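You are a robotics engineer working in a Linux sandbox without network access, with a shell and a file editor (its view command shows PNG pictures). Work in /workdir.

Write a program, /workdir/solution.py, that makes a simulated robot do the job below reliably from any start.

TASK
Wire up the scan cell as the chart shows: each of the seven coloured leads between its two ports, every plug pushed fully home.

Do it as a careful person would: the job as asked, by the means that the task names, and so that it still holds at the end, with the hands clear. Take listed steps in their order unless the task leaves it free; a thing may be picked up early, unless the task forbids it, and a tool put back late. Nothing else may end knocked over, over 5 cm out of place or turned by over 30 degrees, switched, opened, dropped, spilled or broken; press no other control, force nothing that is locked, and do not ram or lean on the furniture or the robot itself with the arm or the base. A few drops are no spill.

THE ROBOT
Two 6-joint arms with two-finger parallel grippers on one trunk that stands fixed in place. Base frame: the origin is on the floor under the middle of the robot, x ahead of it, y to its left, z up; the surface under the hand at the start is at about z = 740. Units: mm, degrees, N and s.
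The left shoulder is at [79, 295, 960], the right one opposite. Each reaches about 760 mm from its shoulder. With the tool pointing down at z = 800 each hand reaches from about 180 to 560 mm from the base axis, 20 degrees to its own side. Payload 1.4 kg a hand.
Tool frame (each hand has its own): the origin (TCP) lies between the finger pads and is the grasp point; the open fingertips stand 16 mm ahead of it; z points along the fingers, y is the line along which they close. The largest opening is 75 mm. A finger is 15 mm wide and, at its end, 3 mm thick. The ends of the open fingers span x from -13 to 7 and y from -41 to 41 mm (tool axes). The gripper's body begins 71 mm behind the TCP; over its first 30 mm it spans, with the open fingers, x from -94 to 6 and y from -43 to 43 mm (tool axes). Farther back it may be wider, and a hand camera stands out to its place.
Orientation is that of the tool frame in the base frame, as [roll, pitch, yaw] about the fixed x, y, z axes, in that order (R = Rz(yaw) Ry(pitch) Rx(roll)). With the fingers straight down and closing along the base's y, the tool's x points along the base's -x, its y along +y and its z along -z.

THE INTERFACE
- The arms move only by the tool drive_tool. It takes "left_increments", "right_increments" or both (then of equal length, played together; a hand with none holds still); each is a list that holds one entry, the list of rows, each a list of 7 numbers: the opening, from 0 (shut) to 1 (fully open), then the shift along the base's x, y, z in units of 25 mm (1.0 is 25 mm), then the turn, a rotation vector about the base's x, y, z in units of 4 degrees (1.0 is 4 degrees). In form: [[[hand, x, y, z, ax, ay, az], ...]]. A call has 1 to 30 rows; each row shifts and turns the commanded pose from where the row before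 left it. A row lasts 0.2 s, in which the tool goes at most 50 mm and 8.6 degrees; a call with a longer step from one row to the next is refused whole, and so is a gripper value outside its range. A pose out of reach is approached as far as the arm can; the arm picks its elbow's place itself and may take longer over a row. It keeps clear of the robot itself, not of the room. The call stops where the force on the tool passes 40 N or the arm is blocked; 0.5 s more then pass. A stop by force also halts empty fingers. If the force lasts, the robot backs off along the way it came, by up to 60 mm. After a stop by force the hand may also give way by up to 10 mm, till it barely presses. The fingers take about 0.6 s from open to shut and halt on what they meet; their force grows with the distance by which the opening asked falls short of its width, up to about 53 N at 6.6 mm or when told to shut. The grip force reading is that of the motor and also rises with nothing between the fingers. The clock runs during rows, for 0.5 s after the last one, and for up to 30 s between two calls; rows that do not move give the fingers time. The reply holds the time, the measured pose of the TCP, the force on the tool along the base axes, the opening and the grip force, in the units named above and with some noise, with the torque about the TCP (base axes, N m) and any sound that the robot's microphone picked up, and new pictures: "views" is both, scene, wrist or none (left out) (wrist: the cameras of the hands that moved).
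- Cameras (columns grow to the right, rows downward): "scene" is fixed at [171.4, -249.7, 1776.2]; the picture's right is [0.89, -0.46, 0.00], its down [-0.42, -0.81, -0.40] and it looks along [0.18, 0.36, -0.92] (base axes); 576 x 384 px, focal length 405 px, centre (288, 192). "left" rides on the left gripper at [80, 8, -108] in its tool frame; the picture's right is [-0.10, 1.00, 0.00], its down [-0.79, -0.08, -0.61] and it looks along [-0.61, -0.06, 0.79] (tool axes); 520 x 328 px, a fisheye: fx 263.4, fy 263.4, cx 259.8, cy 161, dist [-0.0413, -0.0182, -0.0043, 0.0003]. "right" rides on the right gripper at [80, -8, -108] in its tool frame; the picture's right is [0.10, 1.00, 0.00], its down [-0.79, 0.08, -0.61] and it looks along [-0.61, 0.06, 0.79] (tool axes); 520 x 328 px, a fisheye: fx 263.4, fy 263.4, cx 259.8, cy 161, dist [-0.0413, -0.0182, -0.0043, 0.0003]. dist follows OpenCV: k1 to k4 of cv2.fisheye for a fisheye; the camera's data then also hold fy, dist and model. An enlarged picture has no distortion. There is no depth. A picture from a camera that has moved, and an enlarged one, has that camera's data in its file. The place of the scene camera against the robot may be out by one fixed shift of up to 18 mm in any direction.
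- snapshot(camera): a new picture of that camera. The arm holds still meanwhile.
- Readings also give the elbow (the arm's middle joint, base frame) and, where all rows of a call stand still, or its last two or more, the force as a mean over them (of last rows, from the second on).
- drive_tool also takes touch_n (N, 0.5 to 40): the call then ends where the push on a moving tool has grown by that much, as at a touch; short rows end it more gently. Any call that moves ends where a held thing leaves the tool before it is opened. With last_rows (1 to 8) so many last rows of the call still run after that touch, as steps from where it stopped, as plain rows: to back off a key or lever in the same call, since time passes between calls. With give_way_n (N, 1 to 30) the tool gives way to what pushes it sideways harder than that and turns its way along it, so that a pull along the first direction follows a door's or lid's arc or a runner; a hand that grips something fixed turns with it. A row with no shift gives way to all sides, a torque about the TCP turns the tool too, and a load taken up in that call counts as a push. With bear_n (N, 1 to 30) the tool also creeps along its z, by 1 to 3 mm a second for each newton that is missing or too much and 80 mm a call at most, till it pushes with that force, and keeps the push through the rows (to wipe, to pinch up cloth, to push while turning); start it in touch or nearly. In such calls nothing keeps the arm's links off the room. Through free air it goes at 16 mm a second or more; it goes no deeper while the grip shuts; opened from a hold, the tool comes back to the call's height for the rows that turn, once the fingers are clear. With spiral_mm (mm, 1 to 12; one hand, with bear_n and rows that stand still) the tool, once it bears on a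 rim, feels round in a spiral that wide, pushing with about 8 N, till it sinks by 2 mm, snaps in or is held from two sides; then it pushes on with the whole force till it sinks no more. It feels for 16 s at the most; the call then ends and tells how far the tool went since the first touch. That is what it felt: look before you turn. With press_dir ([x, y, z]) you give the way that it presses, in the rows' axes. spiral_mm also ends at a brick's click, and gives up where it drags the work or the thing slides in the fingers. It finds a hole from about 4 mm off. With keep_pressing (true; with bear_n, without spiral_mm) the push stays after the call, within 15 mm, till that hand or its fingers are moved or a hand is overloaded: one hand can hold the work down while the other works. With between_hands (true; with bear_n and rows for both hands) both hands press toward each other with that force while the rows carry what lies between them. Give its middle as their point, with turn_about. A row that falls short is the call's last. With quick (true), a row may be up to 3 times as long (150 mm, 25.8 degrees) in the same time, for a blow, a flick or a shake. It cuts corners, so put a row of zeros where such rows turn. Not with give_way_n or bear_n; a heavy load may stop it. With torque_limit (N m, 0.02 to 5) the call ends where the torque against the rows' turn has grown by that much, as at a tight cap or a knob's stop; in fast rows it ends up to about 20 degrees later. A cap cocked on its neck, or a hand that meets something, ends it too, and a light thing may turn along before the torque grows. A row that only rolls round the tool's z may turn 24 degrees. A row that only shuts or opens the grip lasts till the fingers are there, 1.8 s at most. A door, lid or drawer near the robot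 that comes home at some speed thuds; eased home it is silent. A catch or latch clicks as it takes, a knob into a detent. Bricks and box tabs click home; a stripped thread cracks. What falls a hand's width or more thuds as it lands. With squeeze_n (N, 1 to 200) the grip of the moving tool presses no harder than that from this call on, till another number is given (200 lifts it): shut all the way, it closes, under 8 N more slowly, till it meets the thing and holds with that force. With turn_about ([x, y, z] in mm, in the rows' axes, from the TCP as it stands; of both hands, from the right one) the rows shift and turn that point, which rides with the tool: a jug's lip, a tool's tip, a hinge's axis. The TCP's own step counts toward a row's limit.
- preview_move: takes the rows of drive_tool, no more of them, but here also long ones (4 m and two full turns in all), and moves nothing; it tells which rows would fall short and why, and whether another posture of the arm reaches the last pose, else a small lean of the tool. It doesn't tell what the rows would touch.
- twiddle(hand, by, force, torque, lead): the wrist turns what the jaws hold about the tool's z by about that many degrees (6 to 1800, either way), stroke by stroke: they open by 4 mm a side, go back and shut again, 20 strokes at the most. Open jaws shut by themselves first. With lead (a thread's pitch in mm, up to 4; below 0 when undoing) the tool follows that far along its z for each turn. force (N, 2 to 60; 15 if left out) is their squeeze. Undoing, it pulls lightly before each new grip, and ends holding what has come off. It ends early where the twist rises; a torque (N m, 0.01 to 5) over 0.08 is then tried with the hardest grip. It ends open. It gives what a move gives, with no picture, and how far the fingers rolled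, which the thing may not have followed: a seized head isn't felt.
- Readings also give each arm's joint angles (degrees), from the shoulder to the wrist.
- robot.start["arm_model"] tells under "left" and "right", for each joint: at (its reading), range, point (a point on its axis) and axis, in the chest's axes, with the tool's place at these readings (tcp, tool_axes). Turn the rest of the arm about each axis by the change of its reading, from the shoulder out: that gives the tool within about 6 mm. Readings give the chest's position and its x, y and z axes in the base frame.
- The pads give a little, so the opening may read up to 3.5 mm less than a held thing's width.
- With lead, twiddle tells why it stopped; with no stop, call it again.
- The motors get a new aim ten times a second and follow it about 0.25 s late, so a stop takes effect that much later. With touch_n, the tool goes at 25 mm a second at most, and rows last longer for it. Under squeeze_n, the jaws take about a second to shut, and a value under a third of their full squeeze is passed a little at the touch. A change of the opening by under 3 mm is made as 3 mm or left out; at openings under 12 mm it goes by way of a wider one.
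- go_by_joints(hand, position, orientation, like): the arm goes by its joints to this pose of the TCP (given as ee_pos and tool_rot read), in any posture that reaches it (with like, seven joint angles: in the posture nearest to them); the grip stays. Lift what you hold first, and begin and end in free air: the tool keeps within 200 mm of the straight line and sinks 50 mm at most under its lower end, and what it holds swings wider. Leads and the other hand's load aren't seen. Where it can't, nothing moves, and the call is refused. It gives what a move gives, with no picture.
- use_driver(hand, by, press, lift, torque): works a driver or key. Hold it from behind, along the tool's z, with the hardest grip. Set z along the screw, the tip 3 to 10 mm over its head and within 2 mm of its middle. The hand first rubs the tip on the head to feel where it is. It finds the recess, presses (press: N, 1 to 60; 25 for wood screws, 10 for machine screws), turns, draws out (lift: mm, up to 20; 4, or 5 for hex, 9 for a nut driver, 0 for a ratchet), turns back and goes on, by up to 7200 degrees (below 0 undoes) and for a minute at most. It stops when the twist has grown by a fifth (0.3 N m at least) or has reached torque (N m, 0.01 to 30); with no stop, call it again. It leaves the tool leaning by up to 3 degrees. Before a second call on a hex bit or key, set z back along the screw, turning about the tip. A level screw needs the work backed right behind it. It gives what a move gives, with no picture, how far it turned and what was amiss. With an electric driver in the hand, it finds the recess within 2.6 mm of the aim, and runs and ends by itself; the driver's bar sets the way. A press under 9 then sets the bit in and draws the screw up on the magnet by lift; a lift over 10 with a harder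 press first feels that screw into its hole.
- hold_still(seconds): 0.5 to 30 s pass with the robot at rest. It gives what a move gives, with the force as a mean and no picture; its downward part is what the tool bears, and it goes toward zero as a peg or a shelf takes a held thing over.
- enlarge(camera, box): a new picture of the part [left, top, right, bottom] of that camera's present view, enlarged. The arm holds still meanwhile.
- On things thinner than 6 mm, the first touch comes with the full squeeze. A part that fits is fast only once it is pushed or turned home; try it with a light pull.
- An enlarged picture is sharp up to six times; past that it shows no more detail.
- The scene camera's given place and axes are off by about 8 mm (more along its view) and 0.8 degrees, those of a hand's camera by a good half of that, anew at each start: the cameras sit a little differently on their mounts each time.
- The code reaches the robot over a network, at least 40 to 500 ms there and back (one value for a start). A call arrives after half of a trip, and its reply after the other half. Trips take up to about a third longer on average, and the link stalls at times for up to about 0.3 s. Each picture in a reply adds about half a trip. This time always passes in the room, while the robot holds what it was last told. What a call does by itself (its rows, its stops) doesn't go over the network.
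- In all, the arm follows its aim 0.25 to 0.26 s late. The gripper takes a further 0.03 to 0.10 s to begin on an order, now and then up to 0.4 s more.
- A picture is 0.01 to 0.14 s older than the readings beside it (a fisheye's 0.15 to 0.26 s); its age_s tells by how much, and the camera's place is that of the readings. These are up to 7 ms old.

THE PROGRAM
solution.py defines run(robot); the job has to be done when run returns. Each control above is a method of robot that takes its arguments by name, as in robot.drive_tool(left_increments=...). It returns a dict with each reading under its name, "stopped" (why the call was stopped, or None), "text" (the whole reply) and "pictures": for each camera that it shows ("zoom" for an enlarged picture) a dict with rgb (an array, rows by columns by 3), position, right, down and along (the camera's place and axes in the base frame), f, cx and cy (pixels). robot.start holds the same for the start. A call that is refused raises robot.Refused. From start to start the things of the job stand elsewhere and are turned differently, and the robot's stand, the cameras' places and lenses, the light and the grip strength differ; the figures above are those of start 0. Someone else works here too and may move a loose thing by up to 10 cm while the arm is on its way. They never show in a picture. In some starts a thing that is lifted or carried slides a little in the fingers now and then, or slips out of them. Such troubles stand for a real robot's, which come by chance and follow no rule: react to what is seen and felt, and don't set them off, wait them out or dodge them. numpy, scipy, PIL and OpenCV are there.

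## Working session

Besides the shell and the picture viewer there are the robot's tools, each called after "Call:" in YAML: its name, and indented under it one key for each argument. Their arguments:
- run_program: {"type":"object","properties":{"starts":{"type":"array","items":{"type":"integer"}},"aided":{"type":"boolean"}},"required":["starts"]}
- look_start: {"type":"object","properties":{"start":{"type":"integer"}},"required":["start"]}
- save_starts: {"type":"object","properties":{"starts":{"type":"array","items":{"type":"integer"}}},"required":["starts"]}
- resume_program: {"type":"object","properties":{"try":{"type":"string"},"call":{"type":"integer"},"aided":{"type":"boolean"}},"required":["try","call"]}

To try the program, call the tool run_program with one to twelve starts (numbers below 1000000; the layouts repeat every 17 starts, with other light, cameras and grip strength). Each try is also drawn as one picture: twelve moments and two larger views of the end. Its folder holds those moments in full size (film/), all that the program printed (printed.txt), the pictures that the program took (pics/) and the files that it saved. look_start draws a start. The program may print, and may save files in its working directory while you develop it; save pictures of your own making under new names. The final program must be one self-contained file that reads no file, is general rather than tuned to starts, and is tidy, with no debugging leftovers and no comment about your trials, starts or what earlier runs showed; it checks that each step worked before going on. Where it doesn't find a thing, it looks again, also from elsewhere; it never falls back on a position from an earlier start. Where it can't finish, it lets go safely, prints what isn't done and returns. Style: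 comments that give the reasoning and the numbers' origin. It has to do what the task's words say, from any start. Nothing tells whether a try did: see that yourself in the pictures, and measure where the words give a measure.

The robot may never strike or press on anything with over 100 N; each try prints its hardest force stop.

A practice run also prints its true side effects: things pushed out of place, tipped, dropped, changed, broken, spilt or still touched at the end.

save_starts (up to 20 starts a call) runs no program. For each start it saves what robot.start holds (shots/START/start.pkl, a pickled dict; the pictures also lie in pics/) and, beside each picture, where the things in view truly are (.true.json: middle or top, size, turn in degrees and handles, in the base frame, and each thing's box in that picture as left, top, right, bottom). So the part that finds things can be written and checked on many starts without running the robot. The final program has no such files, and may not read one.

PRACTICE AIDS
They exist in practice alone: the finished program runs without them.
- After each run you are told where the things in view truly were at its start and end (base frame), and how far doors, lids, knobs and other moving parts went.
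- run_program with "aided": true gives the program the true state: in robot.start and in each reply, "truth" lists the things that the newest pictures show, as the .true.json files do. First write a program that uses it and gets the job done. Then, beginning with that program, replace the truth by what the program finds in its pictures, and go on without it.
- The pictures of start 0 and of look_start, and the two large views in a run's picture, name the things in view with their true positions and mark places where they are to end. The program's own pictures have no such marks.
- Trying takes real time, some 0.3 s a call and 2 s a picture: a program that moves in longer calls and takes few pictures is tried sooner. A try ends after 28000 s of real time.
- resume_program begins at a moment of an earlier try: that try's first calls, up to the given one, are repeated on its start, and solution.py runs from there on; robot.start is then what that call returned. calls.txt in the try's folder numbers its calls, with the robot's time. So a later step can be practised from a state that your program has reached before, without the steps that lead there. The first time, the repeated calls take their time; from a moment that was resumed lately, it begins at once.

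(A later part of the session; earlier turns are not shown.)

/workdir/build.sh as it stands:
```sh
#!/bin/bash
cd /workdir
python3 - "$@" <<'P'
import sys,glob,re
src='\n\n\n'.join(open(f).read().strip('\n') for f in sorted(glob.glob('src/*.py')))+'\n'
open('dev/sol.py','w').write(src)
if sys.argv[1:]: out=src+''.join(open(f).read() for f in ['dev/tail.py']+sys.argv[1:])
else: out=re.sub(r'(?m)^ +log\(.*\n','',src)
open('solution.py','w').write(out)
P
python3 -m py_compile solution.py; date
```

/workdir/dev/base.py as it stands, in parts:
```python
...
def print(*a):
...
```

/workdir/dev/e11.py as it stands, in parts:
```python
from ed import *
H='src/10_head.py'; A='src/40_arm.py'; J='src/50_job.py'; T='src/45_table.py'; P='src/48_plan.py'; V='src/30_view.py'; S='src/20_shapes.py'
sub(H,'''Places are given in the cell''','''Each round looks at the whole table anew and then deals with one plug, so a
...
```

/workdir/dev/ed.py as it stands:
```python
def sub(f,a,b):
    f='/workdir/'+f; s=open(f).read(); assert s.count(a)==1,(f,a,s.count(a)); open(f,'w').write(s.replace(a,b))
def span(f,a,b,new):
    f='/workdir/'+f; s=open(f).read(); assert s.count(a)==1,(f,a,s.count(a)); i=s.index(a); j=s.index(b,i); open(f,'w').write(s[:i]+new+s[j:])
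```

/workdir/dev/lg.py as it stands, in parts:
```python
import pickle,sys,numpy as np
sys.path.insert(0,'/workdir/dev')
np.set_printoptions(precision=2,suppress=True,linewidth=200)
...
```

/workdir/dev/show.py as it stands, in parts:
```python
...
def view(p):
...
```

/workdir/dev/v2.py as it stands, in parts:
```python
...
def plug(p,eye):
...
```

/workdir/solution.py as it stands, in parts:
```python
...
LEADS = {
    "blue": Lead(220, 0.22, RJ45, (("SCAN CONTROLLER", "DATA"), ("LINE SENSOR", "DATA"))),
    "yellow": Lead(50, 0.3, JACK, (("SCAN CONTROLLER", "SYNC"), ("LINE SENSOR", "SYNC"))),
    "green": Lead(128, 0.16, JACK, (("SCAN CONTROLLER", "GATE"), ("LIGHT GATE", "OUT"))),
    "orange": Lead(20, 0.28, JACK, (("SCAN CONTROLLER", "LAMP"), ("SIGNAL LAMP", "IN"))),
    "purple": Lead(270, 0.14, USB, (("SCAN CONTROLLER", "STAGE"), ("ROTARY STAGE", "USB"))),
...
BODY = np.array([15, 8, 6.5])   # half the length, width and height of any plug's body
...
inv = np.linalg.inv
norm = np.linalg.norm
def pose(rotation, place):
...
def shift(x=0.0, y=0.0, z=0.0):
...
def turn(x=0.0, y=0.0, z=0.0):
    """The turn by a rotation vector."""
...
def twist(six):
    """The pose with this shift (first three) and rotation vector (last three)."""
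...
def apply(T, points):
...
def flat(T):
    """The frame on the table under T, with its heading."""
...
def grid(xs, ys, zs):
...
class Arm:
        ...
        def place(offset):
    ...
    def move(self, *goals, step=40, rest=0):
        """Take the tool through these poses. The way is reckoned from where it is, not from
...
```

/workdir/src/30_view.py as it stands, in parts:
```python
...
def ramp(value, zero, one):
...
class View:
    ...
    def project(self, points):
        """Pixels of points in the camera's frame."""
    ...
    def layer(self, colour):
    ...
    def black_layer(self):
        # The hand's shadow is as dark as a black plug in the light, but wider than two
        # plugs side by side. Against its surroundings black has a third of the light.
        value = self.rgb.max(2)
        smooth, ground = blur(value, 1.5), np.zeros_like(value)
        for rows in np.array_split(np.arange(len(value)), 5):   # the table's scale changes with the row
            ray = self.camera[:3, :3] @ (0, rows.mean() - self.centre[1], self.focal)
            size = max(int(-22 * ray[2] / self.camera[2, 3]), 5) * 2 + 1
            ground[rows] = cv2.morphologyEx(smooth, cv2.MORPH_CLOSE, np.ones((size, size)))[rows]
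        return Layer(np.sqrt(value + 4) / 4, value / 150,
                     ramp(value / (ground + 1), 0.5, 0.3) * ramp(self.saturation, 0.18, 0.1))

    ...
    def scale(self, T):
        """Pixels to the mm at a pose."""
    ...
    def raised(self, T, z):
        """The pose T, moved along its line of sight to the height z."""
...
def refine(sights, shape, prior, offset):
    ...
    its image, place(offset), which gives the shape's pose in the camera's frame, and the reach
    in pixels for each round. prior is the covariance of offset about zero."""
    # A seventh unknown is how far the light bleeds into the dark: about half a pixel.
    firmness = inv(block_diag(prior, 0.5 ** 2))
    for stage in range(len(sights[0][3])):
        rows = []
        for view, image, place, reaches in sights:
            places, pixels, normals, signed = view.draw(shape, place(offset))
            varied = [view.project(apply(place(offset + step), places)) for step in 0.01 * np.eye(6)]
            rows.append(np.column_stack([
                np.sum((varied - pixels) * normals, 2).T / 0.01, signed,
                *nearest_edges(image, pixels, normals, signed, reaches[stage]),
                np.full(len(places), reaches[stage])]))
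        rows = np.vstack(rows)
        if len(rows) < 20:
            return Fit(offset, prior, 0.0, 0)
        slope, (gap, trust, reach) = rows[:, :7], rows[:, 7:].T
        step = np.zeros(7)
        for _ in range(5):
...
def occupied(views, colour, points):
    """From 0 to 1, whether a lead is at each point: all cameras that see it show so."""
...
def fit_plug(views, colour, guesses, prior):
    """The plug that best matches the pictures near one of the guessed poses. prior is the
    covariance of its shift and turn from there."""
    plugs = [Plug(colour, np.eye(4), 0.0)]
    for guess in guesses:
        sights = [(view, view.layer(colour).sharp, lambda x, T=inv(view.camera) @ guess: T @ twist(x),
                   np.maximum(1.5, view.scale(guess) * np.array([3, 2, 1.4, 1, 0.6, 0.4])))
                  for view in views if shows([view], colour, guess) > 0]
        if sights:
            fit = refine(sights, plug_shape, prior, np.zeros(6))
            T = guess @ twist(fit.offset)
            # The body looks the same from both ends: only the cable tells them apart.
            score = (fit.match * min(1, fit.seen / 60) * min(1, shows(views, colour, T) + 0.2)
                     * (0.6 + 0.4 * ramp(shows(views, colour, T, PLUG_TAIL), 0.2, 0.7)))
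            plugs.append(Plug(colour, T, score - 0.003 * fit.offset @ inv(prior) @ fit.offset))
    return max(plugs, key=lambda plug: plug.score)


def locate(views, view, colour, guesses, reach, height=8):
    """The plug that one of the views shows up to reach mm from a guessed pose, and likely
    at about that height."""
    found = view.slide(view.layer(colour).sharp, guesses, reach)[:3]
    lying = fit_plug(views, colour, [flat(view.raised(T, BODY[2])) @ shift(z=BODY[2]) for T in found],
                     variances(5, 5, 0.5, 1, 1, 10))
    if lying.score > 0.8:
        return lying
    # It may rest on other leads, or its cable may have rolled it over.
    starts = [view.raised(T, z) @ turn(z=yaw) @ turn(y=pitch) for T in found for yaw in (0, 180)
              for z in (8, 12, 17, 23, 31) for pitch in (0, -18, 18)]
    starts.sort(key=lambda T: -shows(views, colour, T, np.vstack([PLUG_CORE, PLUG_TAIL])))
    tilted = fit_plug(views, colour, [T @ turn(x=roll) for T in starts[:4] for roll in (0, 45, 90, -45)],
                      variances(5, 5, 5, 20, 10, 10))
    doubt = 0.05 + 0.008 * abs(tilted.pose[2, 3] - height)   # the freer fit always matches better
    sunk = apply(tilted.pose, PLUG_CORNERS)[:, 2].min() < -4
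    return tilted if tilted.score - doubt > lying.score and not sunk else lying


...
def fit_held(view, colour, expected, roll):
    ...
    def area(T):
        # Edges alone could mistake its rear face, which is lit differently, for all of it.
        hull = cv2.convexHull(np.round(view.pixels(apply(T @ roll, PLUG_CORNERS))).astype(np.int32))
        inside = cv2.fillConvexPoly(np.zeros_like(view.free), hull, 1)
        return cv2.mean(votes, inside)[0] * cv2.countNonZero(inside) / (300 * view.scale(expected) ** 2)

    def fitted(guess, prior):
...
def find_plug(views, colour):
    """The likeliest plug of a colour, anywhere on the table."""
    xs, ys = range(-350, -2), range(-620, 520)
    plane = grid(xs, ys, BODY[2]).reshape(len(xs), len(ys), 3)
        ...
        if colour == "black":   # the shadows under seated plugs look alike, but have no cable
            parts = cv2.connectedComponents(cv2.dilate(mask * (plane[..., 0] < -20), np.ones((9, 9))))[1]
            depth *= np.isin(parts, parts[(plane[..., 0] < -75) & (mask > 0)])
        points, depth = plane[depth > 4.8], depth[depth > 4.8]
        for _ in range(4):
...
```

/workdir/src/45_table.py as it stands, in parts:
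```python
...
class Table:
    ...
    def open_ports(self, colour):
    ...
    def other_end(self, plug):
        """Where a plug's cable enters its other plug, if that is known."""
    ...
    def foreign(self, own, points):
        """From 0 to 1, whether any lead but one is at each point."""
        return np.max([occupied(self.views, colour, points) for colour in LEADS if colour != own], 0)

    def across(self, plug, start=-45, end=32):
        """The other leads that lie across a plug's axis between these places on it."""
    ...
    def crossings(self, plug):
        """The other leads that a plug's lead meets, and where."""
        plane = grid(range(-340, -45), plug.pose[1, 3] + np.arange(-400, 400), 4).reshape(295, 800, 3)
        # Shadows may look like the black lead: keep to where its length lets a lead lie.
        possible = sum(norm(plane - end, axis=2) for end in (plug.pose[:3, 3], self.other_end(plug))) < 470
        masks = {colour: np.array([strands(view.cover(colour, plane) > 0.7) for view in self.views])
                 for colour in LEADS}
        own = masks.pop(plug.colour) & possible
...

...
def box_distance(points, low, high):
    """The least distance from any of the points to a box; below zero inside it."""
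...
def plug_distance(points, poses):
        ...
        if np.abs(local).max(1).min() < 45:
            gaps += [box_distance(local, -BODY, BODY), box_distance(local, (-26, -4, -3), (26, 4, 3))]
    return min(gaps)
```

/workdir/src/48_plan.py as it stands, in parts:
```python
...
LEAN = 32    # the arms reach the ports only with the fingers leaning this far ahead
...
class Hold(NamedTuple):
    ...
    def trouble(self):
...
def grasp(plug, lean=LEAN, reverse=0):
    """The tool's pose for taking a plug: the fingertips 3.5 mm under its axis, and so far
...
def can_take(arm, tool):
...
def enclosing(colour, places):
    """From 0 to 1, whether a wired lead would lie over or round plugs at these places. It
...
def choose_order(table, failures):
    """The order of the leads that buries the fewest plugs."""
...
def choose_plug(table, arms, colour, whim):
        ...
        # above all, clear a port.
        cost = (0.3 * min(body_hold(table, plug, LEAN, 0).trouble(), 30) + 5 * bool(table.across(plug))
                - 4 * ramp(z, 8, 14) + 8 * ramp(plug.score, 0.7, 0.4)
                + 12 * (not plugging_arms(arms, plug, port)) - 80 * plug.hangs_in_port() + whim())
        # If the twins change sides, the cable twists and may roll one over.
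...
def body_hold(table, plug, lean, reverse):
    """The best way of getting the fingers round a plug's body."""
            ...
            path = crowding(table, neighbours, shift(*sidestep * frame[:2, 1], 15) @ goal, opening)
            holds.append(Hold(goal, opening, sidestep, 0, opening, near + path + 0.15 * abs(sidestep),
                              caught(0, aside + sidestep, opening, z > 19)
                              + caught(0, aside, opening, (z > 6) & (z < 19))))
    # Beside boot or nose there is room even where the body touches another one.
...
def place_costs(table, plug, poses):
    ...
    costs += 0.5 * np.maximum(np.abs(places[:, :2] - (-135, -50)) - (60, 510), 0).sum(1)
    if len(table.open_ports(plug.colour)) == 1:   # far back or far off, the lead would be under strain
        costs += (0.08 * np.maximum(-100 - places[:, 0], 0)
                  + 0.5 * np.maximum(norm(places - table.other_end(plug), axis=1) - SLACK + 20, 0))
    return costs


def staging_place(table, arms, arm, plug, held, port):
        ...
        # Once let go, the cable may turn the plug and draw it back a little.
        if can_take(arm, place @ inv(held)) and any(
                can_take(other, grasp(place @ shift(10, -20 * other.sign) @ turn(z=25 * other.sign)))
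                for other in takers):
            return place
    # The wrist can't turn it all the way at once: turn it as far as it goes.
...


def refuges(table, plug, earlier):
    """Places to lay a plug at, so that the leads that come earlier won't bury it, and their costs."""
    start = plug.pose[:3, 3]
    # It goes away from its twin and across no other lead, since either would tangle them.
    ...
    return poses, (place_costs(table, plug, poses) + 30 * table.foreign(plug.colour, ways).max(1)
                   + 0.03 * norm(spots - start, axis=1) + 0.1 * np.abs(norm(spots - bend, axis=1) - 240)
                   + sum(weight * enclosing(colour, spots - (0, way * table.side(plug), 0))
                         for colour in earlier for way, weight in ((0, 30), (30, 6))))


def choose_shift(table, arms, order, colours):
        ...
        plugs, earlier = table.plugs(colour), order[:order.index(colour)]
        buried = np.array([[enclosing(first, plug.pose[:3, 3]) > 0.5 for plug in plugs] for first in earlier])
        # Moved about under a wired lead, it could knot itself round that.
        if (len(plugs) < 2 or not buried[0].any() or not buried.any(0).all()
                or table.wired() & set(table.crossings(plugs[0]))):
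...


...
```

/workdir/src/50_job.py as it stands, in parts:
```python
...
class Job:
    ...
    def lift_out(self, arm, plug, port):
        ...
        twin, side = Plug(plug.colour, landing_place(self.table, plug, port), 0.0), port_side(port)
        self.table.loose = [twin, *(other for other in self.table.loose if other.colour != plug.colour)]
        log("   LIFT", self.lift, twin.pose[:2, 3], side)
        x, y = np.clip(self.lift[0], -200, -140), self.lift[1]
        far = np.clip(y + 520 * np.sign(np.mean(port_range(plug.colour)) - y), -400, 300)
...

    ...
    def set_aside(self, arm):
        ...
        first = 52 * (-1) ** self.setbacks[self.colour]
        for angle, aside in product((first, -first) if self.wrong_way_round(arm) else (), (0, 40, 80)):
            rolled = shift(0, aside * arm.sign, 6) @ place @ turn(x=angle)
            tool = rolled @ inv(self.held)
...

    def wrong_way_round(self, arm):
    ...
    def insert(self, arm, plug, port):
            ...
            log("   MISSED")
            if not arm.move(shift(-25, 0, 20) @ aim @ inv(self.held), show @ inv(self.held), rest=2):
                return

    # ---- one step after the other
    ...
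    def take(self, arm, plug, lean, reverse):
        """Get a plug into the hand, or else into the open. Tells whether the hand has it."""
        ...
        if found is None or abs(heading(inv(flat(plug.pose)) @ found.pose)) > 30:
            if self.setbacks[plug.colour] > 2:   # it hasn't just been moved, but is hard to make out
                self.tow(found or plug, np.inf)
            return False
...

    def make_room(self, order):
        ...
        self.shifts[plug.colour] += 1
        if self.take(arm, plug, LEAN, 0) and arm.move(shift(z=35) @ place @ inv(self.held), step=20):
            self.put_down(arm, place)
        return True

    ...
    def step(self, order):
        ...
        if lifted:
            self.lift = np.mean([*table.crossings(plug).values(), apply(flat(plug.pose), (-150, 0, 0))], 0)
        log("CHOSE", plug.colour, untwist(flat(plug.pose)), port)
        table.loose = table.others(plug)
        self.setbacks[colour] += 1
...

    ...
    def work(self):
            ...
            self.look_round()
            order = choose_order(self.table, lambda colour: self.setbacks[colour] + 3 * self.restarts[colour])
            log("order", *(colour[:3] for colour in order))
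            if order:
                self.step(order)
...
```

```bash
cd /workdir && cp -r src old/src_v9 && cp solution.py tmp/before.py && cd dev && cat > /tmp/w.py <<'P'
import sys; sys.path.insert(0,'/workdir/dev')
from ed import *
V='src/30_view.py'; T='src/45_table.py'; PL='src/48_plan.py'; J='src/50_job.py'
sub(V,"""        for rows in np.array_split(np.arange(len(value)), 5):   # the table's scale changes with the row
""","""        for rows in np.array_split(np.arange(len(value)), 5):   # each band has its own scale
""")
sub(V,"""            varied = [view.project(apply(place(offset + step), places)) for step in 0.01 * np.eye(6)]
""","""            varied = [view.project(apply(place(offset + step), places))
                      for step in 0.01 * np.eye(6)]
""")
sub(V,"""        sights = [(view, view.layer(colour).sharp, lambda x, T=inv(view.camera) @ guess: T @ twist(x),
""","""        sights = [(view, view.layer(colour).sharp,
                   lambda x, T=inv(view.camera) @ guess: T @ twist(x),
""")
sub(V,"""    lying = fit_plug(views, colour, [flat(view.raised(T, BODY[2])) @ shift(z=BODY[2]) for T in found],
""","""    lying = fit_plug(views, colour,
                     [flat(view.raised(T, BODY[2])) @ shift(z=BODY[2]) for T in found],
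""")
sub(V,"""    tilted = fit_plug(views, colour, [T @ turn(x=roll) for T in starts[:4] for roll in (0, 45, 90, -45)],
""","""    tilted = fit_plug(views, colour,
                      [T @ turn(x=angle) for T in starts[:4] for angle in (0, 45, 90, -45)],
""")
sub(V,"""        return cv2.mean(votes, inside)[0] * cv2.countNonZero(inside) / (300 * view.scale(expected) ** 2)
""","""        return (cv2.mean(votes, inside)[0] * cv2.countNonZero(inside)
                / (300 * view.scale(expected) ** 2))
""")
sub(V,"""            parts = cv2.connectedComponents(cv2.dilate(mask * (plane[..., 0] < -20), np.ones((9, 9))))[1]
""","""            parts = cv2.connectedComponents(
                cv2.dilate(mask * (plane[..., 0] < -20), np.ones((9, 9))))[1]
""")
sub(T,"""        return np.max([occupied(self.views, colour, points) for colour in LEADS if colour != own], 0)
""","""        return np.max([occupied(self.views, colour, points)
                       for colour in LEADS if colour != own], 0)
""")
sub(T,"""        plane = grid(range(-340, -45), plug.pose[1, 3] + np.arange(-400, 400), 4).reshape(295, 800, 3)
""","""        plane = grid(range(-340, -45), plug.pose[1, 3] + np.arange(-400, 400), 4)
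        plane = plane.reshape(295, 800, 3)
""")
sub(T,"""        possible = sum(norm(plane - end, axis=2) for end in (plug.pose[:3, 3], self.other_end(plug))) < 470
""","""        possible = sum(norm(plane - end, axis=2)
                       for end in (plug.pose[:3, 3], self.other_end(plug))) < 470
""")
sub(T,"""            gaps += [box_distance(local, -BODY, BODY), box_distance(local, (-26, -4, -3), (26, 4, 3))]
""","""            gaps += [box_distance(local, -BODY, BODY),
                     box_distance(local, (-26, -4, -3), (26, 4, 3))]
""")
sub(PL,"""        cost = (0.3 * min(body_hold(table, plug, LEAN, 0).trouble(), 30) + 5 * bool(table.across(plug))
                - 4 * ramp(z, 8, 14) + 8 * ramp(plug.score, 0.7, 0.4)
""","""        cost = (0.3 * min(body_hold(table, plug, LEAN, 0).trouble(), 30)
                + 5 * bool(table.across(plug)) - 4 * ramp(z, 8, 14) + 8 * ramp(plug.score, 0.7, 0.4)
""")
sub(PL,"""            holds.append(Hold(goal, opening, sidestep, 0, opening, near + path + 0.15 * abs(sidestep),
""","""            holds.append(Hold(goal, opening, sidestep, 0, opening,
                              near + path + 0.15 * abs(sidestep),
""")
sub(PL,"""    if len(table.open_ports(plug.colour)) == 1:   # far back or far off, the lead would be under strain
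""","""    if len(table.open_ports(plug.colour)) == 1:
        # With one end in, the lead would be under strain far back or far off.
""")
sub(PL,"""        if can_take(arm, place @ inv(held)) and any(
                can_take(other, grasp(place @ shift(10, -20 * other.sign) @ turn(z=25 * other.sign)))
                for other in takers):
""","""        sprung = [place @ shift(10, -20 * other.sign) @ turn(z=25 * other.sign) for other in takers]
        if can_take(arm, place @ inv(held)) and any(map(can_take, takers, map(grasp, sprung))):
""")
sub(PL,'''    """Places to lay a plug at, so that the leads that come earlier won't bury it, and their costs."""
''','''    """Places to lay a plug at, so that the earlier leads won't bury it, and their costs."""
''')
sub(PL,"""                   + 0.03 * norm(spots - start, axis=1) + 0.1 * np.abs(norm(spots - bend, axis=1) - 240)
""","""                   + 0.03 * norm(spots - start, axis=1)
                   + 0.1 * np.abs(norm(spots - bend, axis=1) - 240)
""")
sub(PL,"""        buried = np.array([[enclosing(first, plug.pose[:3, 3]) > 0.5 for plug in plugs] for first in earlier])
""","""        buried = np.array([[enclosing(first, plug.pose[:3, 3]) > 0.5 for plug in plugs]
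                           for first in earlier])
""")
sub(J,"""        self.table.loose = [twin, *(other for other in self.table.loose if other.colour != plug.colour)]
""","""        self.table.loose = [twin, *(other for other in self.table.loose
                                    if other.colour != plug.colour)]
""")
sub(J,"""        for angle, aside in product((first, -first) if self.wrong_way_round(arm) else (), (0, 40, 80)):
""","""        angles = (first, -first) if self.wrong_way_round(arm) else ()
        for angle, aside in product(angles, (0, 40, 80)):
""")
sub(J,"""            if not arm.move(shift(-25, 0, 20) @ aim @ inv(self.held), show @ inv(self.held), rest=2):
""","""            if not arm.move(shift(-25, 0, 20) @ aim @ inv(self.held), show @ inv(self.held),
                            rest=2):
""")
sub(J,"""   # it hasn't just been moved, but is hard to make out
""","""   # not just moved, but hard to make out
""")
sub(J,"""        if self.take(arm, plug, LEAN, 0) and arm.move(shift(z=35) @ place @ inv(self.held), step=20):
""","""        if (self.take(arm, plug, LEAN, 0)
                and arm.move(shift(z=35) @ place @ inv(self.held), step=20)):
""")
sub(J,"""            self.lift = np.mean([*table.crossings(plug).values(), apply(flat(plug.pose), (-150, 0, 0))], 0)
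""","""            self.lift = np.mean([*table.crossings(plug).values(),
                                 apply(flat(plug.pose), (-150, 0, 0))], 0)
""")
sub(J,"""            order = choose_order(self.table, lambda colour: self.setbacks[colour] + 3 * self.restarts[colour])
""","""            order = choose_order(self.table,
                                 lambda colour: self.setbacks[colour] + 3 * self.restarts[colour])
""")
P
python3 /tmp/w.py && cd /workdir && bash build.sh && awk 'length>100' solution.py | wc -l && python3 - <<'P'
import ast,re
s=open('/workdir/solution.py').read()
t=ast.parse(s)
names=set()
for n in ast.walk(t):
    if isinstance(n,(ast.FunctionDef,ast.ClassDef)): names.add(n.name)
    if isinstance(n,ast.Name) and isinstance(n.ctx,ast.Store): names.add(n.id)
    if isinstance(n,ast.Attribute) and isinstance(n.ctx,ast.Store): names.add(n.attr)
    if isinstance(n,ast.alias): names.add(n.asname or n.name)
loads=set(n.id for n in ast.walk(t) if isinstance(n,ast.Name) and isinstance(n.ctx,ast.Load))|set(n.attr for n in ast.walk(t) if isinstance(n,ast.Attribute) and isinstance(n.ctx,ast.Load))
print('unused',names-loads)
# per-function unused locals / args
for f in ast.walk(t):
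    if isinstance(f,ast.FunctionDef):
        st={n.id for n in ast.walk(f) if isinstance(n,ast.Name) and isinstance(n.ctx,ast.Store)}|{a.arg for a in f.args.args}
        ld={n.id for n in ast.walk(f) if isinstance(n,ast.Name) and isinstance(n.ctx,ast.Load)}
        u=st-ld-{'_','self'}
        if u: print(f.name,u)
import builtins
allargs={a.arg for n in ast.walk(t) if isinstance(n,ast.arguments) for a in n.args+([n.vararg] if n.vararg else [])+n.kwonlyargs}
print('undefined',{n.id for n in ast.walk(t) if isinstance(n,ast.Name)}-names-allargs-set(dir(builtins)))
P
grep -n "log" solution.py
```

```text
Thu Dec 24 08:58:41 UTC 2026
0
unused {'__init__', '_', 'run'}
open_fingers_shape {'_eye'}
undefined set()
503:            ground[rows] = cv2.morphologyEx(smooth, cv2.MORPH_CLOSE, np.ones((size, size)))[rows]
726:        closed = cv2.morphologyEx(mask, cv2.MORPH_CLOSE, np.ones((7, 7)))
1135:    mask = cv2.morphologyEx(np.uint8(mask), cv2.MORPH_OPEN, np.ones((2, 2)))
```

```bash
cd /workdir && cp solution.py old/solution_v9.py
```

```text
(no output)
```

Call:
run_program:
  starts: [54,57,58,59,60,61,62,63,64,65,66,67]

```text
start 54: the program ran to its end; ended at 1728 s after 909 calls; force stops 2, the hardest at 43 N; side effects: none; picture: runs/024_start54/film.png
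truly, at the start (base frame, mm): blue lead middle [374.0, 143.0, 743.0]; blue plug middle [471.0, 233.0, 746.0], turned -56.0 degrees; blue plug middle [494.0, 198.0, 746.0], turned -57.0 degrees; yellow lead middle [356.0, -42.0, 743.0]; yellow plug middle [478.0, -101.0, 746.0], turned -126.0 degrees; yellow plug middle [449.0, -132.0, 746.0], turned -119.0 degrees; green lead middle [317.0, 315.0, 743.0]; green plug middle [448.0, 338.0, 746.0], turned -89.0 degrees; green plug middle [449.0, 296.0, 746.0], turned -89.0 degrees; orange lead middle [301.0, 84.0, 744.0]; orange plug middle [428.0, 111.0, 747.0], turned -88.0 degrees; orange plug middle [434.0, 69.0, 746.0], turned -88.0 degrees; purple lead middle [294.0, -296.0, 743.0]; purple plug middle [424.0, -333.0, 746.0], turned -110.0 degrees; purple plug middle [397.0, -363.0, 746.0], turned -108.0 degrees; red lead middle [342.0, -17.0, 745.0]
truly, at the end (base frame, mm): blue lead middle [429.0, 265.0, 756.0]; blue plug middle [545.0, 376.0, 772.0], turned -90.0 degrees; blue plug middle [545.0, 145.0, 772.0], turned -90.0 degrees; yellow lead middle [468.0, 211.0, 782.0]; yellow plug middle [545.0, 333.0, 772.0], turned -89.0 degrees; yellow plug middle [545.0, 105.0, 772.0], turned 90.0 degrees; green lead middle [421.0, 150.0, 758.0]; green plug middle [545.0, 240.0, 772.0], turned -90.0 degrees; green plug middle [545.0, 65.0, 772.0], turned -90.0 degrees; orange lead middle [421.0, -61.0, 756.0]; orange plug middle [545.0, 25.0, 772.0], turned -90.0 degrees; orange plug middle [545.0, -145.0, 772.0], turned -90.0 degrees; purple lead middle [445.0, -165.0, 759.0]; purple plug middle [542.0, -15.0, 772.0], turned -90.0 degrees; purple plug middle [542.0, -229.0, 772.0], turned -90.0 degrees;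 red lead middle [461.0, -201.0, 768.0]

start 57: the program ran to its end; ended at 881 s after 467 calls; force stops 0; side effects: none; picture: runs/024_start57/film.png
truly, at the start (base frame, mm): blue lead middle [371.0, 262.0, 744.0]; blue plug middle [497.0, 263.0, 746.0], turned -101.0 degrees; blue plug middle [502.0, 223.0, 746.0], turned -99.0 degrees; yellow lead middle [298.0, -38.0, 743.0]; yellow plug middle [430.0, -28.0, 746.0], turned -95.0 degrees; yellow plug middle [426.0, -70.0, 746.0], turned -95.0 degrees; green lead middle [321.0, 314.0, 744.0]; green plug middle [442.0, 375.0, 746.0], turned -72.0 degrees; green plug middle [449.0, 335.0, 746.0], turned -71.0 degrees; orange lead middle [382.0, 98.0, 743.0]; orange plug middle [498.0, 161.0, 746.0], turned -71.0 degrees; orange plug middle [512.0, 122.0, 746.0], turned -71.0 degrees; purple lead middle [340.0, -391.0, 743.0]; purple plug middle [434.0, -301.0, 746.0], turned -56.0 degrees; purple plug middle [458.0, -336.0, 746.0], turned -56.0 degrees; red lead middle [378.0, -21.0, 744.0]
truly, at the end (base frame, mm): blue lead middle [430.0, 311.0, 751.0]; blue plug middle [545.0, 426.0, 772.0], turned -90.0 degrees; blue plug middle [545.0, 195.0, 772.0], turned -90.0 degrees; yellow lead middle [457.0, 264.0, 767.0]; yellow plug middle [545.0, 155.0, 772.0], turned -90.0 degrees; yellow plug middle [545.0, 383.0, 772.0], turned -89.0 degrees; green lead middle [422.0, 197.0, 758.0]; green plug middle [545.0, 290.0, 772.0], turned -90.0 degrees; green plug middle [545.0, 115.0, 772.0], turned -132.0 degrees; orange lead middle [421.0, -13.0, 755.0]; orange plug middle [545.0, 74.0, 772.0], turned -89.0 degrees; orange plug middle [545.0, -95.0, 772.0], turned -90.0 degrees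; purple lead middle [428.0, -70.0, 751.0]; purple plug middle [542.0, 35.0, 772.0], turned -90.0 degrees; purple plug middle [542.0, -179.0, 772.0], turned -90.0 degrees; red lead middle [477.0, -153.0, 761.0]

start 58: the program ran to its end; ended at 1106 s after 544 calls; force stops 0; side effects: none; picture: runs/024_start58/film.png
truly, at the start (base frame, mm): blue lead middle [276.0, 101.0, 744.0]; blue plug middle [385.0, 176.0, 746.0], turned -62.0 degrees; blue plug middle [403.0, 138.0, 747.0], turned -65.0 degrees; yellow lead middle [336.0, -67.0, 745.0]; yellow plug middle [458.0, -119.0, 746.0], turned -122.0 degrees; yellow plug middle [435.0, -155.0, 746.0], turned -118.0 degrees; green lead middle [390.0, 212.0, 743.0]; green plug middle [499.0, 179.0, 746.0], turned -89.0 degrees; green plug middle [500.0, 137.0, 746.0], turned -89.0 degrees; orange lead middle [378.0, 85.0, 743.0]; orange plug middle [511.0, 83.0, 746.0], turned -100.0 degrees; orange plug middle [502.0, 42.0, 746.0], turned -100.0 degrees; purple lead middle [350.0, -353.0, 743.0]; purple plug middle [477.0, -378.0, 746.0], turned -110.0 degrees; purple plug middle [463.0, -417.0, 746.0], turned -110.0 degrees; red lead middle [376.0, -42.0, 745.0]
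truly, at the end (base frame, mm): blue lead middle [430.0, 201.0, 757.0]; blue plug middle [545.0, 326.0, 772.0], turned -90.0 degrees; blue plug middle [544.0, 95.0, 772.0], turned -90.0 degrees; yellow lead middle [440.0, 162.0, 760.0]; yellow plug middle [545.0, 55.0, 772.0], turned -91.0 degrees; yellow plug middle [545.0, 284.0, 772.0], turned -90.0 degrees; green lead middle [428.0, 126.0, 757.0]; green plug middle [545.0, 190.0, 772.0], turned -90.0 degrees; green plug middle [545.0, 15.0, 772.0], turned -90.0 degrees; orange lead middle [421.0, -113.0, 755.0]; orange plug middle [545.0, -25.0, 771.0], turned -90.0 degrees; orange plug middle [545.0, -195.0, 772.0], turned -90.0 degrees; purple lead middle [428.0, -172.0, 751.0]; purple plug middle [542.0, -65.0, 772.0], turned -90.0 degrees; purple plug middle [542.0, -279.0, 772.0], turned -90.0 degrees; red lead middle [451.0, -252.0, 760.0]

start 59: the program ran to its end; ended at 930 s after 453 calls; force stops 0; side effects: none; picture: runs/024_start59/film.png
truly, at the start (base frame, mm): blue lead middle [284.0, 209.0, 743.0]; blue plug middle [401.0, 270.0, 746.0], turned -72.0 degrees; blue plug middle [414.0, 230.0, 746.0], turned -72.0 degrees; yellow lead middle [370.0, -33.0, 743.0]; yellow plug middle [500.0, -6.0, 746.0], turned -88.0 degrees; yellow plug middle [502.0, -48.0, 746.0], turned -88.0 degrees; green lead middle [309.0, 312.0, 743.0]; green plug middle [418.0, 387.0, 746.0], turned -64.0 degrees; green plug middle [437.0, 349.0, 746.0], turned -64.0 degrees; orange lead middle [382.0, 212.0, 747.0]; orange plug middle [501.0, 157.0, 746.0], turned -125.0 degrees; orange plug middle [477.0, 122.0, 746.0], turned -125.0 degrees; purple lead middle [277.0, -322.0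, 743.0]; purple plug middle [382.0, -245.0, 746.0], turned -63.0 degrees; purple plug middle [401.0, -283.0, 746.0], turned -63.0 degrees; red lead middle [357.0, 34.0, 743.0]
truly, at the end (base frame, mm): blue lead middle [430.0, 307.0, 751.0]; blue plug middle [545.0, 426.0, 772.0], turned -90.0 degrees; blue plug middle [545.0, 195.0, 772.0], turned -90.0 degrees; yellow lead middle [461.0, 275.0, 765.0]; yellow plug middle [545.0, 155.0, 772.0], turned -90.0 degrees; yellow plug middle [545.0, 384.0, 772.0], turned -89.0 degrees; green lead middle [421.0, 198.0, 755.0]; green plug middle [545.0, 290.0, 772.0], turned -90.0 degrees; green plug middle [545.0, 115.0, 772.0], turned -90.0 degrees; orange lead middle [425.0, 5.0, 768.0]; orange plug middle [545.0, 75.0, 772.0], turned -90.0 degrees; orange plug middle [545.0, -95.0, 772.0], turned 89.0 degrees; purple lead middle [427.0, -73.0, 753.0]; purple plug middle [542.0, 35.0, 772.0], turned -90.0 degrees; purple plug middle [542.0, -179.0, 772.0], turned -90.0 degrees; red lead middle [440.0, -153.0, 753.0]

start 60: the program ran to its end; ended at 1101 s after 516 calls; force stops 1, the hardest at 40 N; side effects: none; picture: runs/024_start60/film.png
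truly, at the start (base frame, mm): blue lead middle [331.0, 305.0, 743.0]; blue plug middle [446.0, 370.0, 746.0], turned -69.0 degrees; blue plug middle [461.0, 331.0, 746.0], turned -69.0 degrees; yellow lead middle [379.0, -94.0, 746.0]; yellow plug middle [486.0, -23.0, 746.0], turned -63.0 degrees; yellow plug middle [506.0, -60.0, 746.0], turned -63.0 degrees; green lead middle [377.0, 479.0, 743.0]; green plug middle [508.0, 493.0, 746.0], turned -93.0 degrees; green plug middle [506.0, 451.0, 746.0], turned -93.0 degrees; orange lead middle [326.0, 202.0, 744.0]; orange plug middle [442.0, 264.0, 746.0], turned -72.0 degrees; orange plug middle [457.0, 224.0, 746.0], turned -69.0 degrees; purple lead middle [313.0, -229.0, 743.0]; purple plug middle [440.0, -202.0, 746.0], turned -88.0 degrees; purple plug middle [442.0, -244.0, 746.0], turned -88.0 degrees; red lead middle [314.0, 213.0, 745.0]
truly, at the end (base frame, mm): blue lead middle [430.0, 362.0, 753.0]; blue plug middle [545.0, 476.0, 772.0], turned -90.0 degrees; blue plug middle [545.0, 245.0, 772.0], turned -90.0 degrees; yellow lead middle [427.0, 322.0, 757.0]; yellow plug middle [545.0, 434.0, 772.0], turned -90.0 degrees; yellow plug middle [545.0, 205.0, 772.0], turned -90.0 degrees; green lead middle [421.0, 254.0, 754.0]; green plug middle [545.0, 340.0, 772.0], turned -90.0 degrees; green plug middle [545.0, 165.0, 772.0], turned -90.0 degrees; orange lead middle [475.0, 86.0, 757.0]; orange plug middle [545.0, 125.0, 772.0], turned 90.0 degrees; orange plug middle [545.0, -45.0, 772.0], turned -90.0 degrees; purple lead middle [427.0, -27.0, 752.0]; purple plug middle [542.0, 85.0, 772.0], turned -90.0 degrees; purple plug middle [542.0, -129.0, 772.0], turned -90.0 degrees; red lead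 middle [443.0, -97.0, 759.0]

start 61: the program ran to its end; ended at 821 s after 426 calls; force stops 0; side effects: none; picture: runs/024_start61/film.png
truly, at the start (base frame, mm): blue lead middle [323.0, 151.0, 743.0]; blue plug middle [435.0, 221.0, 746.0], turned -67.0 degrees; blue plug middle [451.0, 182.0, 746.0], turned -67.0 degrees; yellow lead middle [347.0, -223.0, 743.0]; yellow plug middle [452.0, -142.0, 746.0], turned -62.0 degrees; yellow plug middle [472.0, -179.0, 746.0], turned -62.0 degrees; green lead middle [377.0, 289.0, 743.0]; green plug middle [500.0, 338.0, 746.0], turned -78.0 degrees; green plug middle [509.0, 297.0, 746.0], turned -78.0 degrees; orange lead middle [358.0, 34.0, 743.0]; orange plug middle [487.0, 59.0, 746.0], turned -88.0 degrees; orange plug middle [489.0, 17.0, 746.0], turned -88.0 degrees; purple lead middle [364.0, -423.0, 743.0]; purple plug middle [492.0, -402.0, 746.0], turned -90.0 degrees; purple plug middle [492.0, -444.0, 746.0], turned -90.0 degrees; red lead middle [330.0, -144.0, 743.0]
truly, at the end (base frame, mm): blue lead middle [429.0, 212.0, 753.0]; blue plug middle [545.0, 326.0, 772.0], turned -90.0 degrees; blue plug middle [544.0, 95.0, 772.0], turned -90.0 degrees; yellow lead middle [429.0, 170.0, 756.0]; yellow plug middle [545.0, 284.0, 772.0], turned -90.0 degrees; yellow plug middle [545.0, 55.0, 772.0], turned -90.0 degrees; green lead middle [421.0, 105.0, 756.0]; green plug middle [545.0, 190.0, 772.0], turned -90.0 degrees; green plug middle [545.0, 15.0, 772.0], turned -90.0 degrees; orange lead middle [421.0, -113.0, 755.0]; orange plug middle [545.0, -25.0, 772.0], turned -90.0 degrees; orange plug middle [545.0, -195.0, 772.0], turned -90.0 degrees; purple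 lead middle [446.0, -171.0, 753.0]; purple plug middle [542.0, -65.0, 772.0], turned -90.0 degrees; purple plug middle [542.0, -279.0, 772.0], turned -90.0 degrees; red lead middle [440.0, -251.0, 755.0]

start 62: the program ran to its end; ended at 1048 s after 524 calls; force stops 0; side effects: none; picture: runs/024_start62/film.png
truly, at the start (base frame, mm): blue lead middle [363.0, 45.0, 745.0]; blue plug middle [469.0, 121.0, 746.0], turned -67.0 degrees; blue plug middle [490.0, 84.0, 747.0], turned -64.0 degrees; yellow lead middle [291.0, -219.0, 743.0]; yellow plug middle [411.0, -162.0, 746.0], turned -74.0 degrees; yellow plug middle [423.0, -202.0, 746.0], turned -74.0 degrees; green lead middle [371.0, 216.0, 743.0]; green plug middle [501.0, 242.0, 746.0], turned -88.0 degrees; green plug middle [503.0, 200.0, 746.0], turned -88.0 degrees; orange lead middle [365.0, 46.0, 744.0]; orange plug middle [491.0, 8.0, 746.0], turned -114.0 degrees; orange plug middle [474.0, -30.0, 746.0], turned -115.0 degrees; purple lead middle [331.0, -330.0, 744.0]; purple plug middle [445.0, -391.0, 746.0], turned -128.0 degrees; purple plug middle [419.0, -425.0, 746.0], turned -127.0 degrees; red lead middle [392.0, -130.0, 743.0]
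truly, at the end (base frame, mm): blue lead middle [430.0, 147.0, 758.0]; blue plug middle [544.0, 275.0, 772.0], turned -88.0 degrees; blue plug middle [544.0, 45.0, 772.0], turned -91.0 degrees; yellow lead middle [430.0, 126.0, 757.0]; yellow plug middle [545.0, 234.0, 772.0], turned -92.0 degrees; yellow plug middle [545.0, 5.0, 772.0], turned -90.0 degrees; green lead middle [421.0, 48.0, 756.0]; green plug middle [545.0, 140.0, 772.0], turned -90.0 degrees; green plug middle [545.0, -35.0, 772.0], turned -90.0 degrees; orange lead middle [421.0, -157.0, 753.0]; orange plug middle [545.0, -75.0, 771.0], turned -90.0 degrees; orange plug middle [545.0, -245.0, 772.0], turned -90.0 degrees; purple lead middle [482.0, -239.0, 759.0]; purple plug middle [542.0, -116.0, 772.0], turned 91.0 degrees; purple plug middle [542.0, -329.0, 772.0], turned -90.0 degrees; red lead middle [447.0, -289.0, 755.0]

start 63: the program ran to its end; ended at 1045 s after 524 calls; force stops 1, the hardest at 40 N; side effects: none; picture: runs/024_start63/film.png
truly, at the start (base frame, mm): blue lead middle [300.0, 189.0, 743.0]; blue plug middle [431.0, 172.0, 746.0], turned -106.0 degrees; blue plug middle [419.0, 132.0, 746.0], turned -106.0 degrees; yellow lead middle [315.0, -116.0, 744.0]; yellow plug middle [436.0, -161.0, 746.0], turned -118.0 degrees; yellow plug middle [422.0, -197.0, 746.0], turned -122.0 degrees; green lead middle [368.0, 257.0, 743.0]; green plug middle [494.0, 299.0, 746.0], turned -81.0 degrees; green plug middle [501.0, 258.0, 746.0], turned -81.0 degrees; orange lead middle [304.0, 13.0, 743.0]; orange plug middle [418.0, 79.0, 746.0], turned -67.0 degrees; orange plug middle [434.0, 40.0, 746.0], turned -70.0 degrees; purple lead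 middle [307.0, -397.0, 743.0]; purple plug middle [437.0, -392.0, 746.0], turned -97.0 degrees; purple plug middle [432.0, -434.0, 746.0], turned -97.0 degrees; red lead middle [319.0, -53.0, 743.0]
truly, at the end (base frame, mm): blue lead middle [429.0, 211.0, 754.0]; blue plug middle [545.0, 326.0, 772.0], turned -90.0 degrees; blue plug middle [545.0, 95.0, 772.0], turned -90.0 degrees; yellow lead middle [430.0, 172.0, 754.0]; yellow plug middle [545.0, 284.0, 772.0], turned -90.0 degrees; yellow plug middle [545.0, 55.0, 772.0], turned -90.0 degrees; green lead middle [421.0, 105.0, 755.0]; green plug middle [545.0, 190.0, 772.0], turned -90.0 degrees; green plug middle [545.0, 15.0, 772.0], turned -90.0 degrees; orange lead middle [421.0, -109.0, 755.0]; orange plug middle [545.0, -25.0, 772.0], turned -90.0 degrees; orange plug middle [545.0, -195.0, 772.0], turned -91.0 degrees; purple lead middle [429.0, -171.0, 751.0]; purple plug middle [542.0, -65.0, 772.0], turned -90.0 degrees; purple plug middle [542.0, -279.0, 772.0], turned -90.0 degrees; red lead middle [456.0, -253.0, 766.0]

start 64: the program ran to its end; ended at 1015 s after 481 calls; force stops 0; side effects: none; picture: runs/024_start64/film.png
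truly, at the start (base frame, mm): blue lead middle [379.0, 333.0, 744.0]; blue plug middle [509.0, 298.0, 746.0], turned -117.0 degrees; blue plug middle [483.0, 253.0, 746.0], turned -113.0 degrees; yellow lead middle [328.0, -66.0, 743.0]; yellow plug middle [459.0, -47.0, 746.0], turned -91.0 degrees; yellow plug middle [458.0, -89.0, 746.0], turned -91.0 degrees; green lead middle [334.0, 313.0, 743.0]; green plug middle [438.0, 398.0, 747.0], turned -60.0 degrees; green plug middle [456.0, 361.0, 747.0], turned -59.0 degrees; orange lead middle [292.0, 131.0, 743.0]; orange plug middle [430.0, 148.0, 746.0], turned -84.0 degrees; orange plug middle [413.0, 113.0, 746.0], turned -82.0 degrees; purple lead middle [376.0, -279.0, 743.0]; purple plug middle [498.0, -321.0, 746.0], turned -118.0 degrees; purple plug middle [478.0, -358.0, 746.0], turned -118.0 degrees; red lead middle [348.0, 52.0, 743.0]
truly, at the end (base frame, mm): blue lead middle [431.0, 310.0, 762.0]; blue plug middle [544.0, 425.0, 773.0], turned -88.0 degrees; blue plug middle [545.0, 195.0, 772.0], turned 90.0 degrees; yellow lead middle [446.0, 268.0, 757.0]; yellow plug middle [545.0, 155.0, 772.0], turned -90.0 degrees; yellow plug middle [545.0, 384.0, 772.0], turned -90.0 degrees; green lead middle [440.0, 199.0, 754.0]; green plug middle [545.0, 289.0, 772.0], turned 91.0 degrees; green plug middle [545.0, 115.0, 772.0], turned 90.0 degrees; orange lead middle [422.0, -14.0, 753.0]; orange plug middle [545.0, 75.0, 772.0], turned -90.0 degrees; orange plug middle [545.0, -95.0, 772.0], turned -90.0 degrees; purple lead middle [427.0, -71.0, 754.0]; purple plug middle [542.0, 35.0, 772.0], turned -90.0 degrees; purple plug middle [542.0, -179.0, 772.0], turned -91.0 degrees; red lead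 middle [442.0, -151.0, 751.0]

start 65: the program ran to its end; ended at 1032 s after 522 calls; force stops 0; side effects: none; picture: runs/024_start65/film.png
truly, at the start (base frame, mm): blue lead middle [365.0, 224.0, 743.0]; blue plug middle [486.0, 170.0, 746.0], turned -123.0 degrees; blue plug middle [463.0, 135.0, 746.0], turned -123.0 degrees; yellow lead middle [275.0, -112.0, 743.0]; yellow plug middle [407.0, -116.0, 746.0], turned -101.0 degrees; yellow plug middle [399.0, -157.0, 746.0], turned -101.0 degrees; green lead middle [340.0, 312.0, 743.0]; green plug middle [469.0, 281.0, 746.0], turned -113.0 degrees; green plug middle [452.0, 242.0, 746.0], turned -113.0 degrees; orange lead middle [379.0, 20.0, 743.0]; orange plug middle [496.0, 82.0, 746.0], turned -71.0 degrees; orange plug middle [510.0, 42.0, 746.0], turned -71.0 degrees; purple lead middle [280.0, -312.0, 743.0]; purple plug middle [406.0, -341.0, 746.0], turned -112.0 degrees; purple plug middle [391.0, -380.0, 746.0], turned -112.0 degrees; red lead middle [382.0, -111.0, 743.0]
truly, at the end (base frame, mm): blue lead middle [429.0, 211.0, 753.0]; blue plug middle [545.0, 326.0, 772.0], turned -90.0 degrees; blue plug middle [545.0, 95.0, 772.0], turned -90.0 degrees; yellow lead middle [428.0, 175.0, 758.0]; yellow plug middle [545.0, 284.0, 772.0], turned -90.0 degrees; yellow plug middle [545.0, 55.0, 772.0], turned -90.0 degrees; green lead middle [421.0, 100.0, 754.0]; green plug middle [545.0, 190.0, 772.0], turned -90.0 degrees; green plug middle [545.0, 15.0, 772.0], turned -90.0 degrees; orange lead middle [421.0, -111.0, 756.0]; orange plug middle [545.0, -25.0, 772.0], turned -90.0 degrees; orange plug middle [545.0, -195.0, 772.0], turned -90.0 degrees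; purple lead middle [427.0, -170.0, 755.0]; purple plug middle [542.0, -65.0, 772.0], turned -90.0 degrees; purple plug middle [542.0, -279.0, 772.0], turned -90.0 degrees; red lead middle [440.0, -249.0, 756.0]

start 66: the program ran to its end; ended at 1157 s after 668 calls; force stops 4, the hardest at 48 N; side effects: none; picture: runs/024_start66/film.png
truly, at the start (base frame, mm): blue lead middle [348.0, 297.0, 743.0]; blue plug middle [482.0, 310.0, 746.0], turned -103.0 degrees; blue plug middle [472.0, 269.0, 746.0], turned -103.0 degrees; yellow lead middle [306.0, -43.0, 743.0]; yellow plug middle [437.0, -23.0, 746.0], turned -90.0 degrees; yellow plug middle [436.0, -65.0, 746.0], turned -90.0 degrees; green lead middle [260.0, 424.0, 742.0]; green plug middle [379.0, 365.0, 746.0], turned -126.0 degrees; green plug middle [354.0, 331.0, 746.0], turned -126.0 degrees; orange lead middle [346.0, 184.0, 743.0]; orange plug middle [478.0, 186.0, 746.0], turned -98.0 degrees; orange plug middle [472.0, 145.0, 746.0], turned -98.0 degrees; purple lead middle [332.0, -334.0, 743.0]; purple plug middle [439.0, -260.0, 746.0], turned -65.0 degrees; purple plug middle [457.0, -298.0, 746.0], turned -65.0 degrees; red lead middle [322.0, 65.0, 743.0]
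truly, at the end (base frame, mm): blue lead middle [431.0, 306.0, 754.0]; blue plug middle [545.0, 426.0, 772.0], turned -90.0 degrees; blue plug middle [545.0, 195.0, 772.0], turned -90.0 degrees; yellow lead middle [446.0, 255.0, 764.0]; yellow plug middle [545.0, 155.0, 772.0], turned -90.0 degrees; yellow plug middle [545.0, 384.0, 772.0], turned -90.0 degrees; green lead middle [421.0, 204.0, 758.0]; green plug middle [545.0, 290.0, 772.0], turned -90.0 degrees; green plug middle [545.0, 115.0, 772.0], turned -90.0 degrees; orange lead middle [421.0, -9.0, 756.0]; orange plug middle [545.0, 75.0, 772.0], turned -90.0 degrees; orange plug middle [545.0, -95.0, 772.0], turned -90.0 degrees; purple lead middle [429.0, -71.0, 751.0]; purple plug middle [542.0, 35.0, 772.0], turned -90.0 degrees; purple plug middle [542.0, -179.0, 772.0], turned -90.0 degrees; red lead middle [452.0, -152.0, 761.0]

start 67: the program ran to its end; ended at 1459 s after 722 calls; force stops 1, the hardest at 41 N; side effects: none; picture: runs/024_start67/film.png
truly, at the start (base frame, mm): blue lead middle [317.0, 242.0, 743.0]; blue plug middle [447.0, 266.0, 746.0], turned -89.0 degrees; blue plug middle [448.0, 224.0, 746.0], turned -89.0 degrees; yellow lead middle [383.0, -125.0, 743.0]; yellow plug middle [515.0, -115.0, 746.0], turned -95.0 degrees; yellow plug middle [512.0, -157.0, 746.0], turned -95.0 degrees; green lead middle [335.0, 342.0, 743.0]; green plug middle [461.0, 382.0, 746.0], turned -81.0 degrees; green plug middle [467.0, 340.0, 746.0], turned -81.0 degrees; orange lead middle [336.0, 120.0, 743.0]; orange plug middle [466.0, 144.0, 746.0], turned -89.0 degrees; orange plug middle [467.0, 102.0, 746.0], turned -89.0 degrees; purple lead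 middle [271.0, -306.0, 743.0]; purple plug middle [397.0, -275.0, 746.0], turned -86.0 degrees; purple plug middle [401.0, -317.0, 746.0], turned -86.0 degrees; red lead middle [382.0, 48.0, 743.0]
truly, at the end (base frame, mm): blue lead middle [429.0, 262.0, 754.0]; blue plug middle [545.0, 376.0, 772.0], turned -90.0 degrees; blue plug middle [545.0, 145.0, 772.0], turned -90.0 degrees; yellow lead middle [526.0, 218.0, 769.0]; yellow plug middle [545.0, 105.0, 772.0], turned -90.0 degrees; yellow plug middle [545.0, 334.0, 772.0], turned 101.0 degrees; green lead middle [421.0, 146.0, 758.0]; green plug middle [545.0, 239.0, 772.0], turned -142.0 degrees; green plug middle [545.0, 65.0, 772.0], turned -90.0 degrees; orange lead middle [421.0, -61.0, 755.0]; orange plug middle [545.0, 25.0, 772.0], turned -90.0 degrees; orange plug middle [545.0, -145.0, 772.0], turned -90.0 degrees; purple lead middle [427.0, -119.0, 755.0]; purple plug middle [543.0, -15.0, 772.0], turned -90.0 degrees; purple plug middle [542.0, -229.0, 772.0], turned -90.0 degrees; red lead middle [467.0, -202.0, 760.0]
```

```bash
cd /workdir; for d in runs/024_*; do echo "== $d: $(cat $d/printed.txt | head -5) $(ls $d/pics | wc -l) pics; pops: $(grep -c -i 'pop' $d/calls.txt) thuds: $(grep -c -i 'thud' $d/calls.txt)"; done; ls runs/024_start54 runs/024_start54/film; ls runs/024_start54/pics | tail -20; tail -5 runs/024_start54/calls.txt; cat dev/mont.py
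```

```text
== runs/024_start54:  522 pics; pops: 0 thuds: 0
== runs/024_start57:  302 pics; pops: 0 thuds: 0
== runs/024_start58:  362 pics; pops: 0 thuds: 0
== runs/024_start59:  300 pics; pops: 0 thuds: 0
== runs/024_start60:  332 pics; pops: 0 thuds: 0
== runs/024_start61:  276 pics; pops: 0 thuds: 0
== runs/024_start62:  338 pics; pops: 0 thuds: 0
== runs/024_start63:  330 pics; pops: 0 thuds: 0
== runs/024_start64:  318 pics; pops: 0 thuds: 0
== runs/024_start65:  340 pics; pops: 0 thuds: 0
== runs/024_start66:  428 pics; pops: 0 thuds: 0
== runs/024_start67:  474 pics; pops: 0 thuds: 0
runs/024_start54:
calls.txt
film
film.png
pics
printed.txt
solution.py

runs/024_start54/film:
00_0s.png
01_55s.png
02_99s.png
03_158s.png
04_266s.png
05_422s.png
06_590s.png
07_769s.png
08_954s.png
09_1183s.png
10_1462s.png
11_1728s.png
953_zoom.json
953_zoom.png
954_zoom.json
954_zoom.png
957_zoom.json
957_zoom.png
960_zoom.json
960_zoom.png
962_zoom.json
962_zoom.png
964_zoom.json
964_zoom.png
967_zoom.json
967_zoom.png
969_zoom.json
969_zoom.png
971_zoom.json
971_zoom.png
973_zoom.json
973_zoom.png
905 1720.7 s enlarge
906 1722.6 s drive_tool
907 1722.7 s enlarge
908 1725.8 s drive_tool
909 1727.6 s drive_tool
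import sys,cv2,numpy as np
def mont(ims,cols,out,scale=1,labels=None):
    h=max(i.shape[0] for i in ims); w=max(i.shape[1] for i in ims)
    rows=(len(ims)+cols-1)//cols
    M=np.zeros((rows*h,cols*w,3),np.uint8)
    for k,i in enumerate(ims):
        if i.ndim==2: i=cv2.cvtColor(i,cv2.COLOR_GRAY2BGR)
        M[k//cols*h:k//cols*h+i.shape[0],k%cols*w:k%cols*w+i.shape[1]]=i
        if labels: cv2.putText(M,str(labels[k]),(k%cols*w+3,k//cols*h+14),0,0.5,(255,0,255),1)
    if scale!=1: M=cv2.resize(M,None,fx=scale,fy=scale,interpolation=cv2.INTER_AREA if scale<1 else cv2.INTER_CUBIC)
    cv2.imwrite(out,M)
if __name__=='__main__':
    cols=int(sys.argv[1]); sc=float(sys.argv[2]); rot=int(sys.argv[3]); fs=sys.argv[4:]
    ims=[cv2.imread(f) for f in fs]
    if rot: ims=[i[::-1,::-1].copy() for i in ims]
    mont(ims,cols,'/workdir/tmp/a.png',sc,[f.split('/')[-1][:-4] for f in fs])
```

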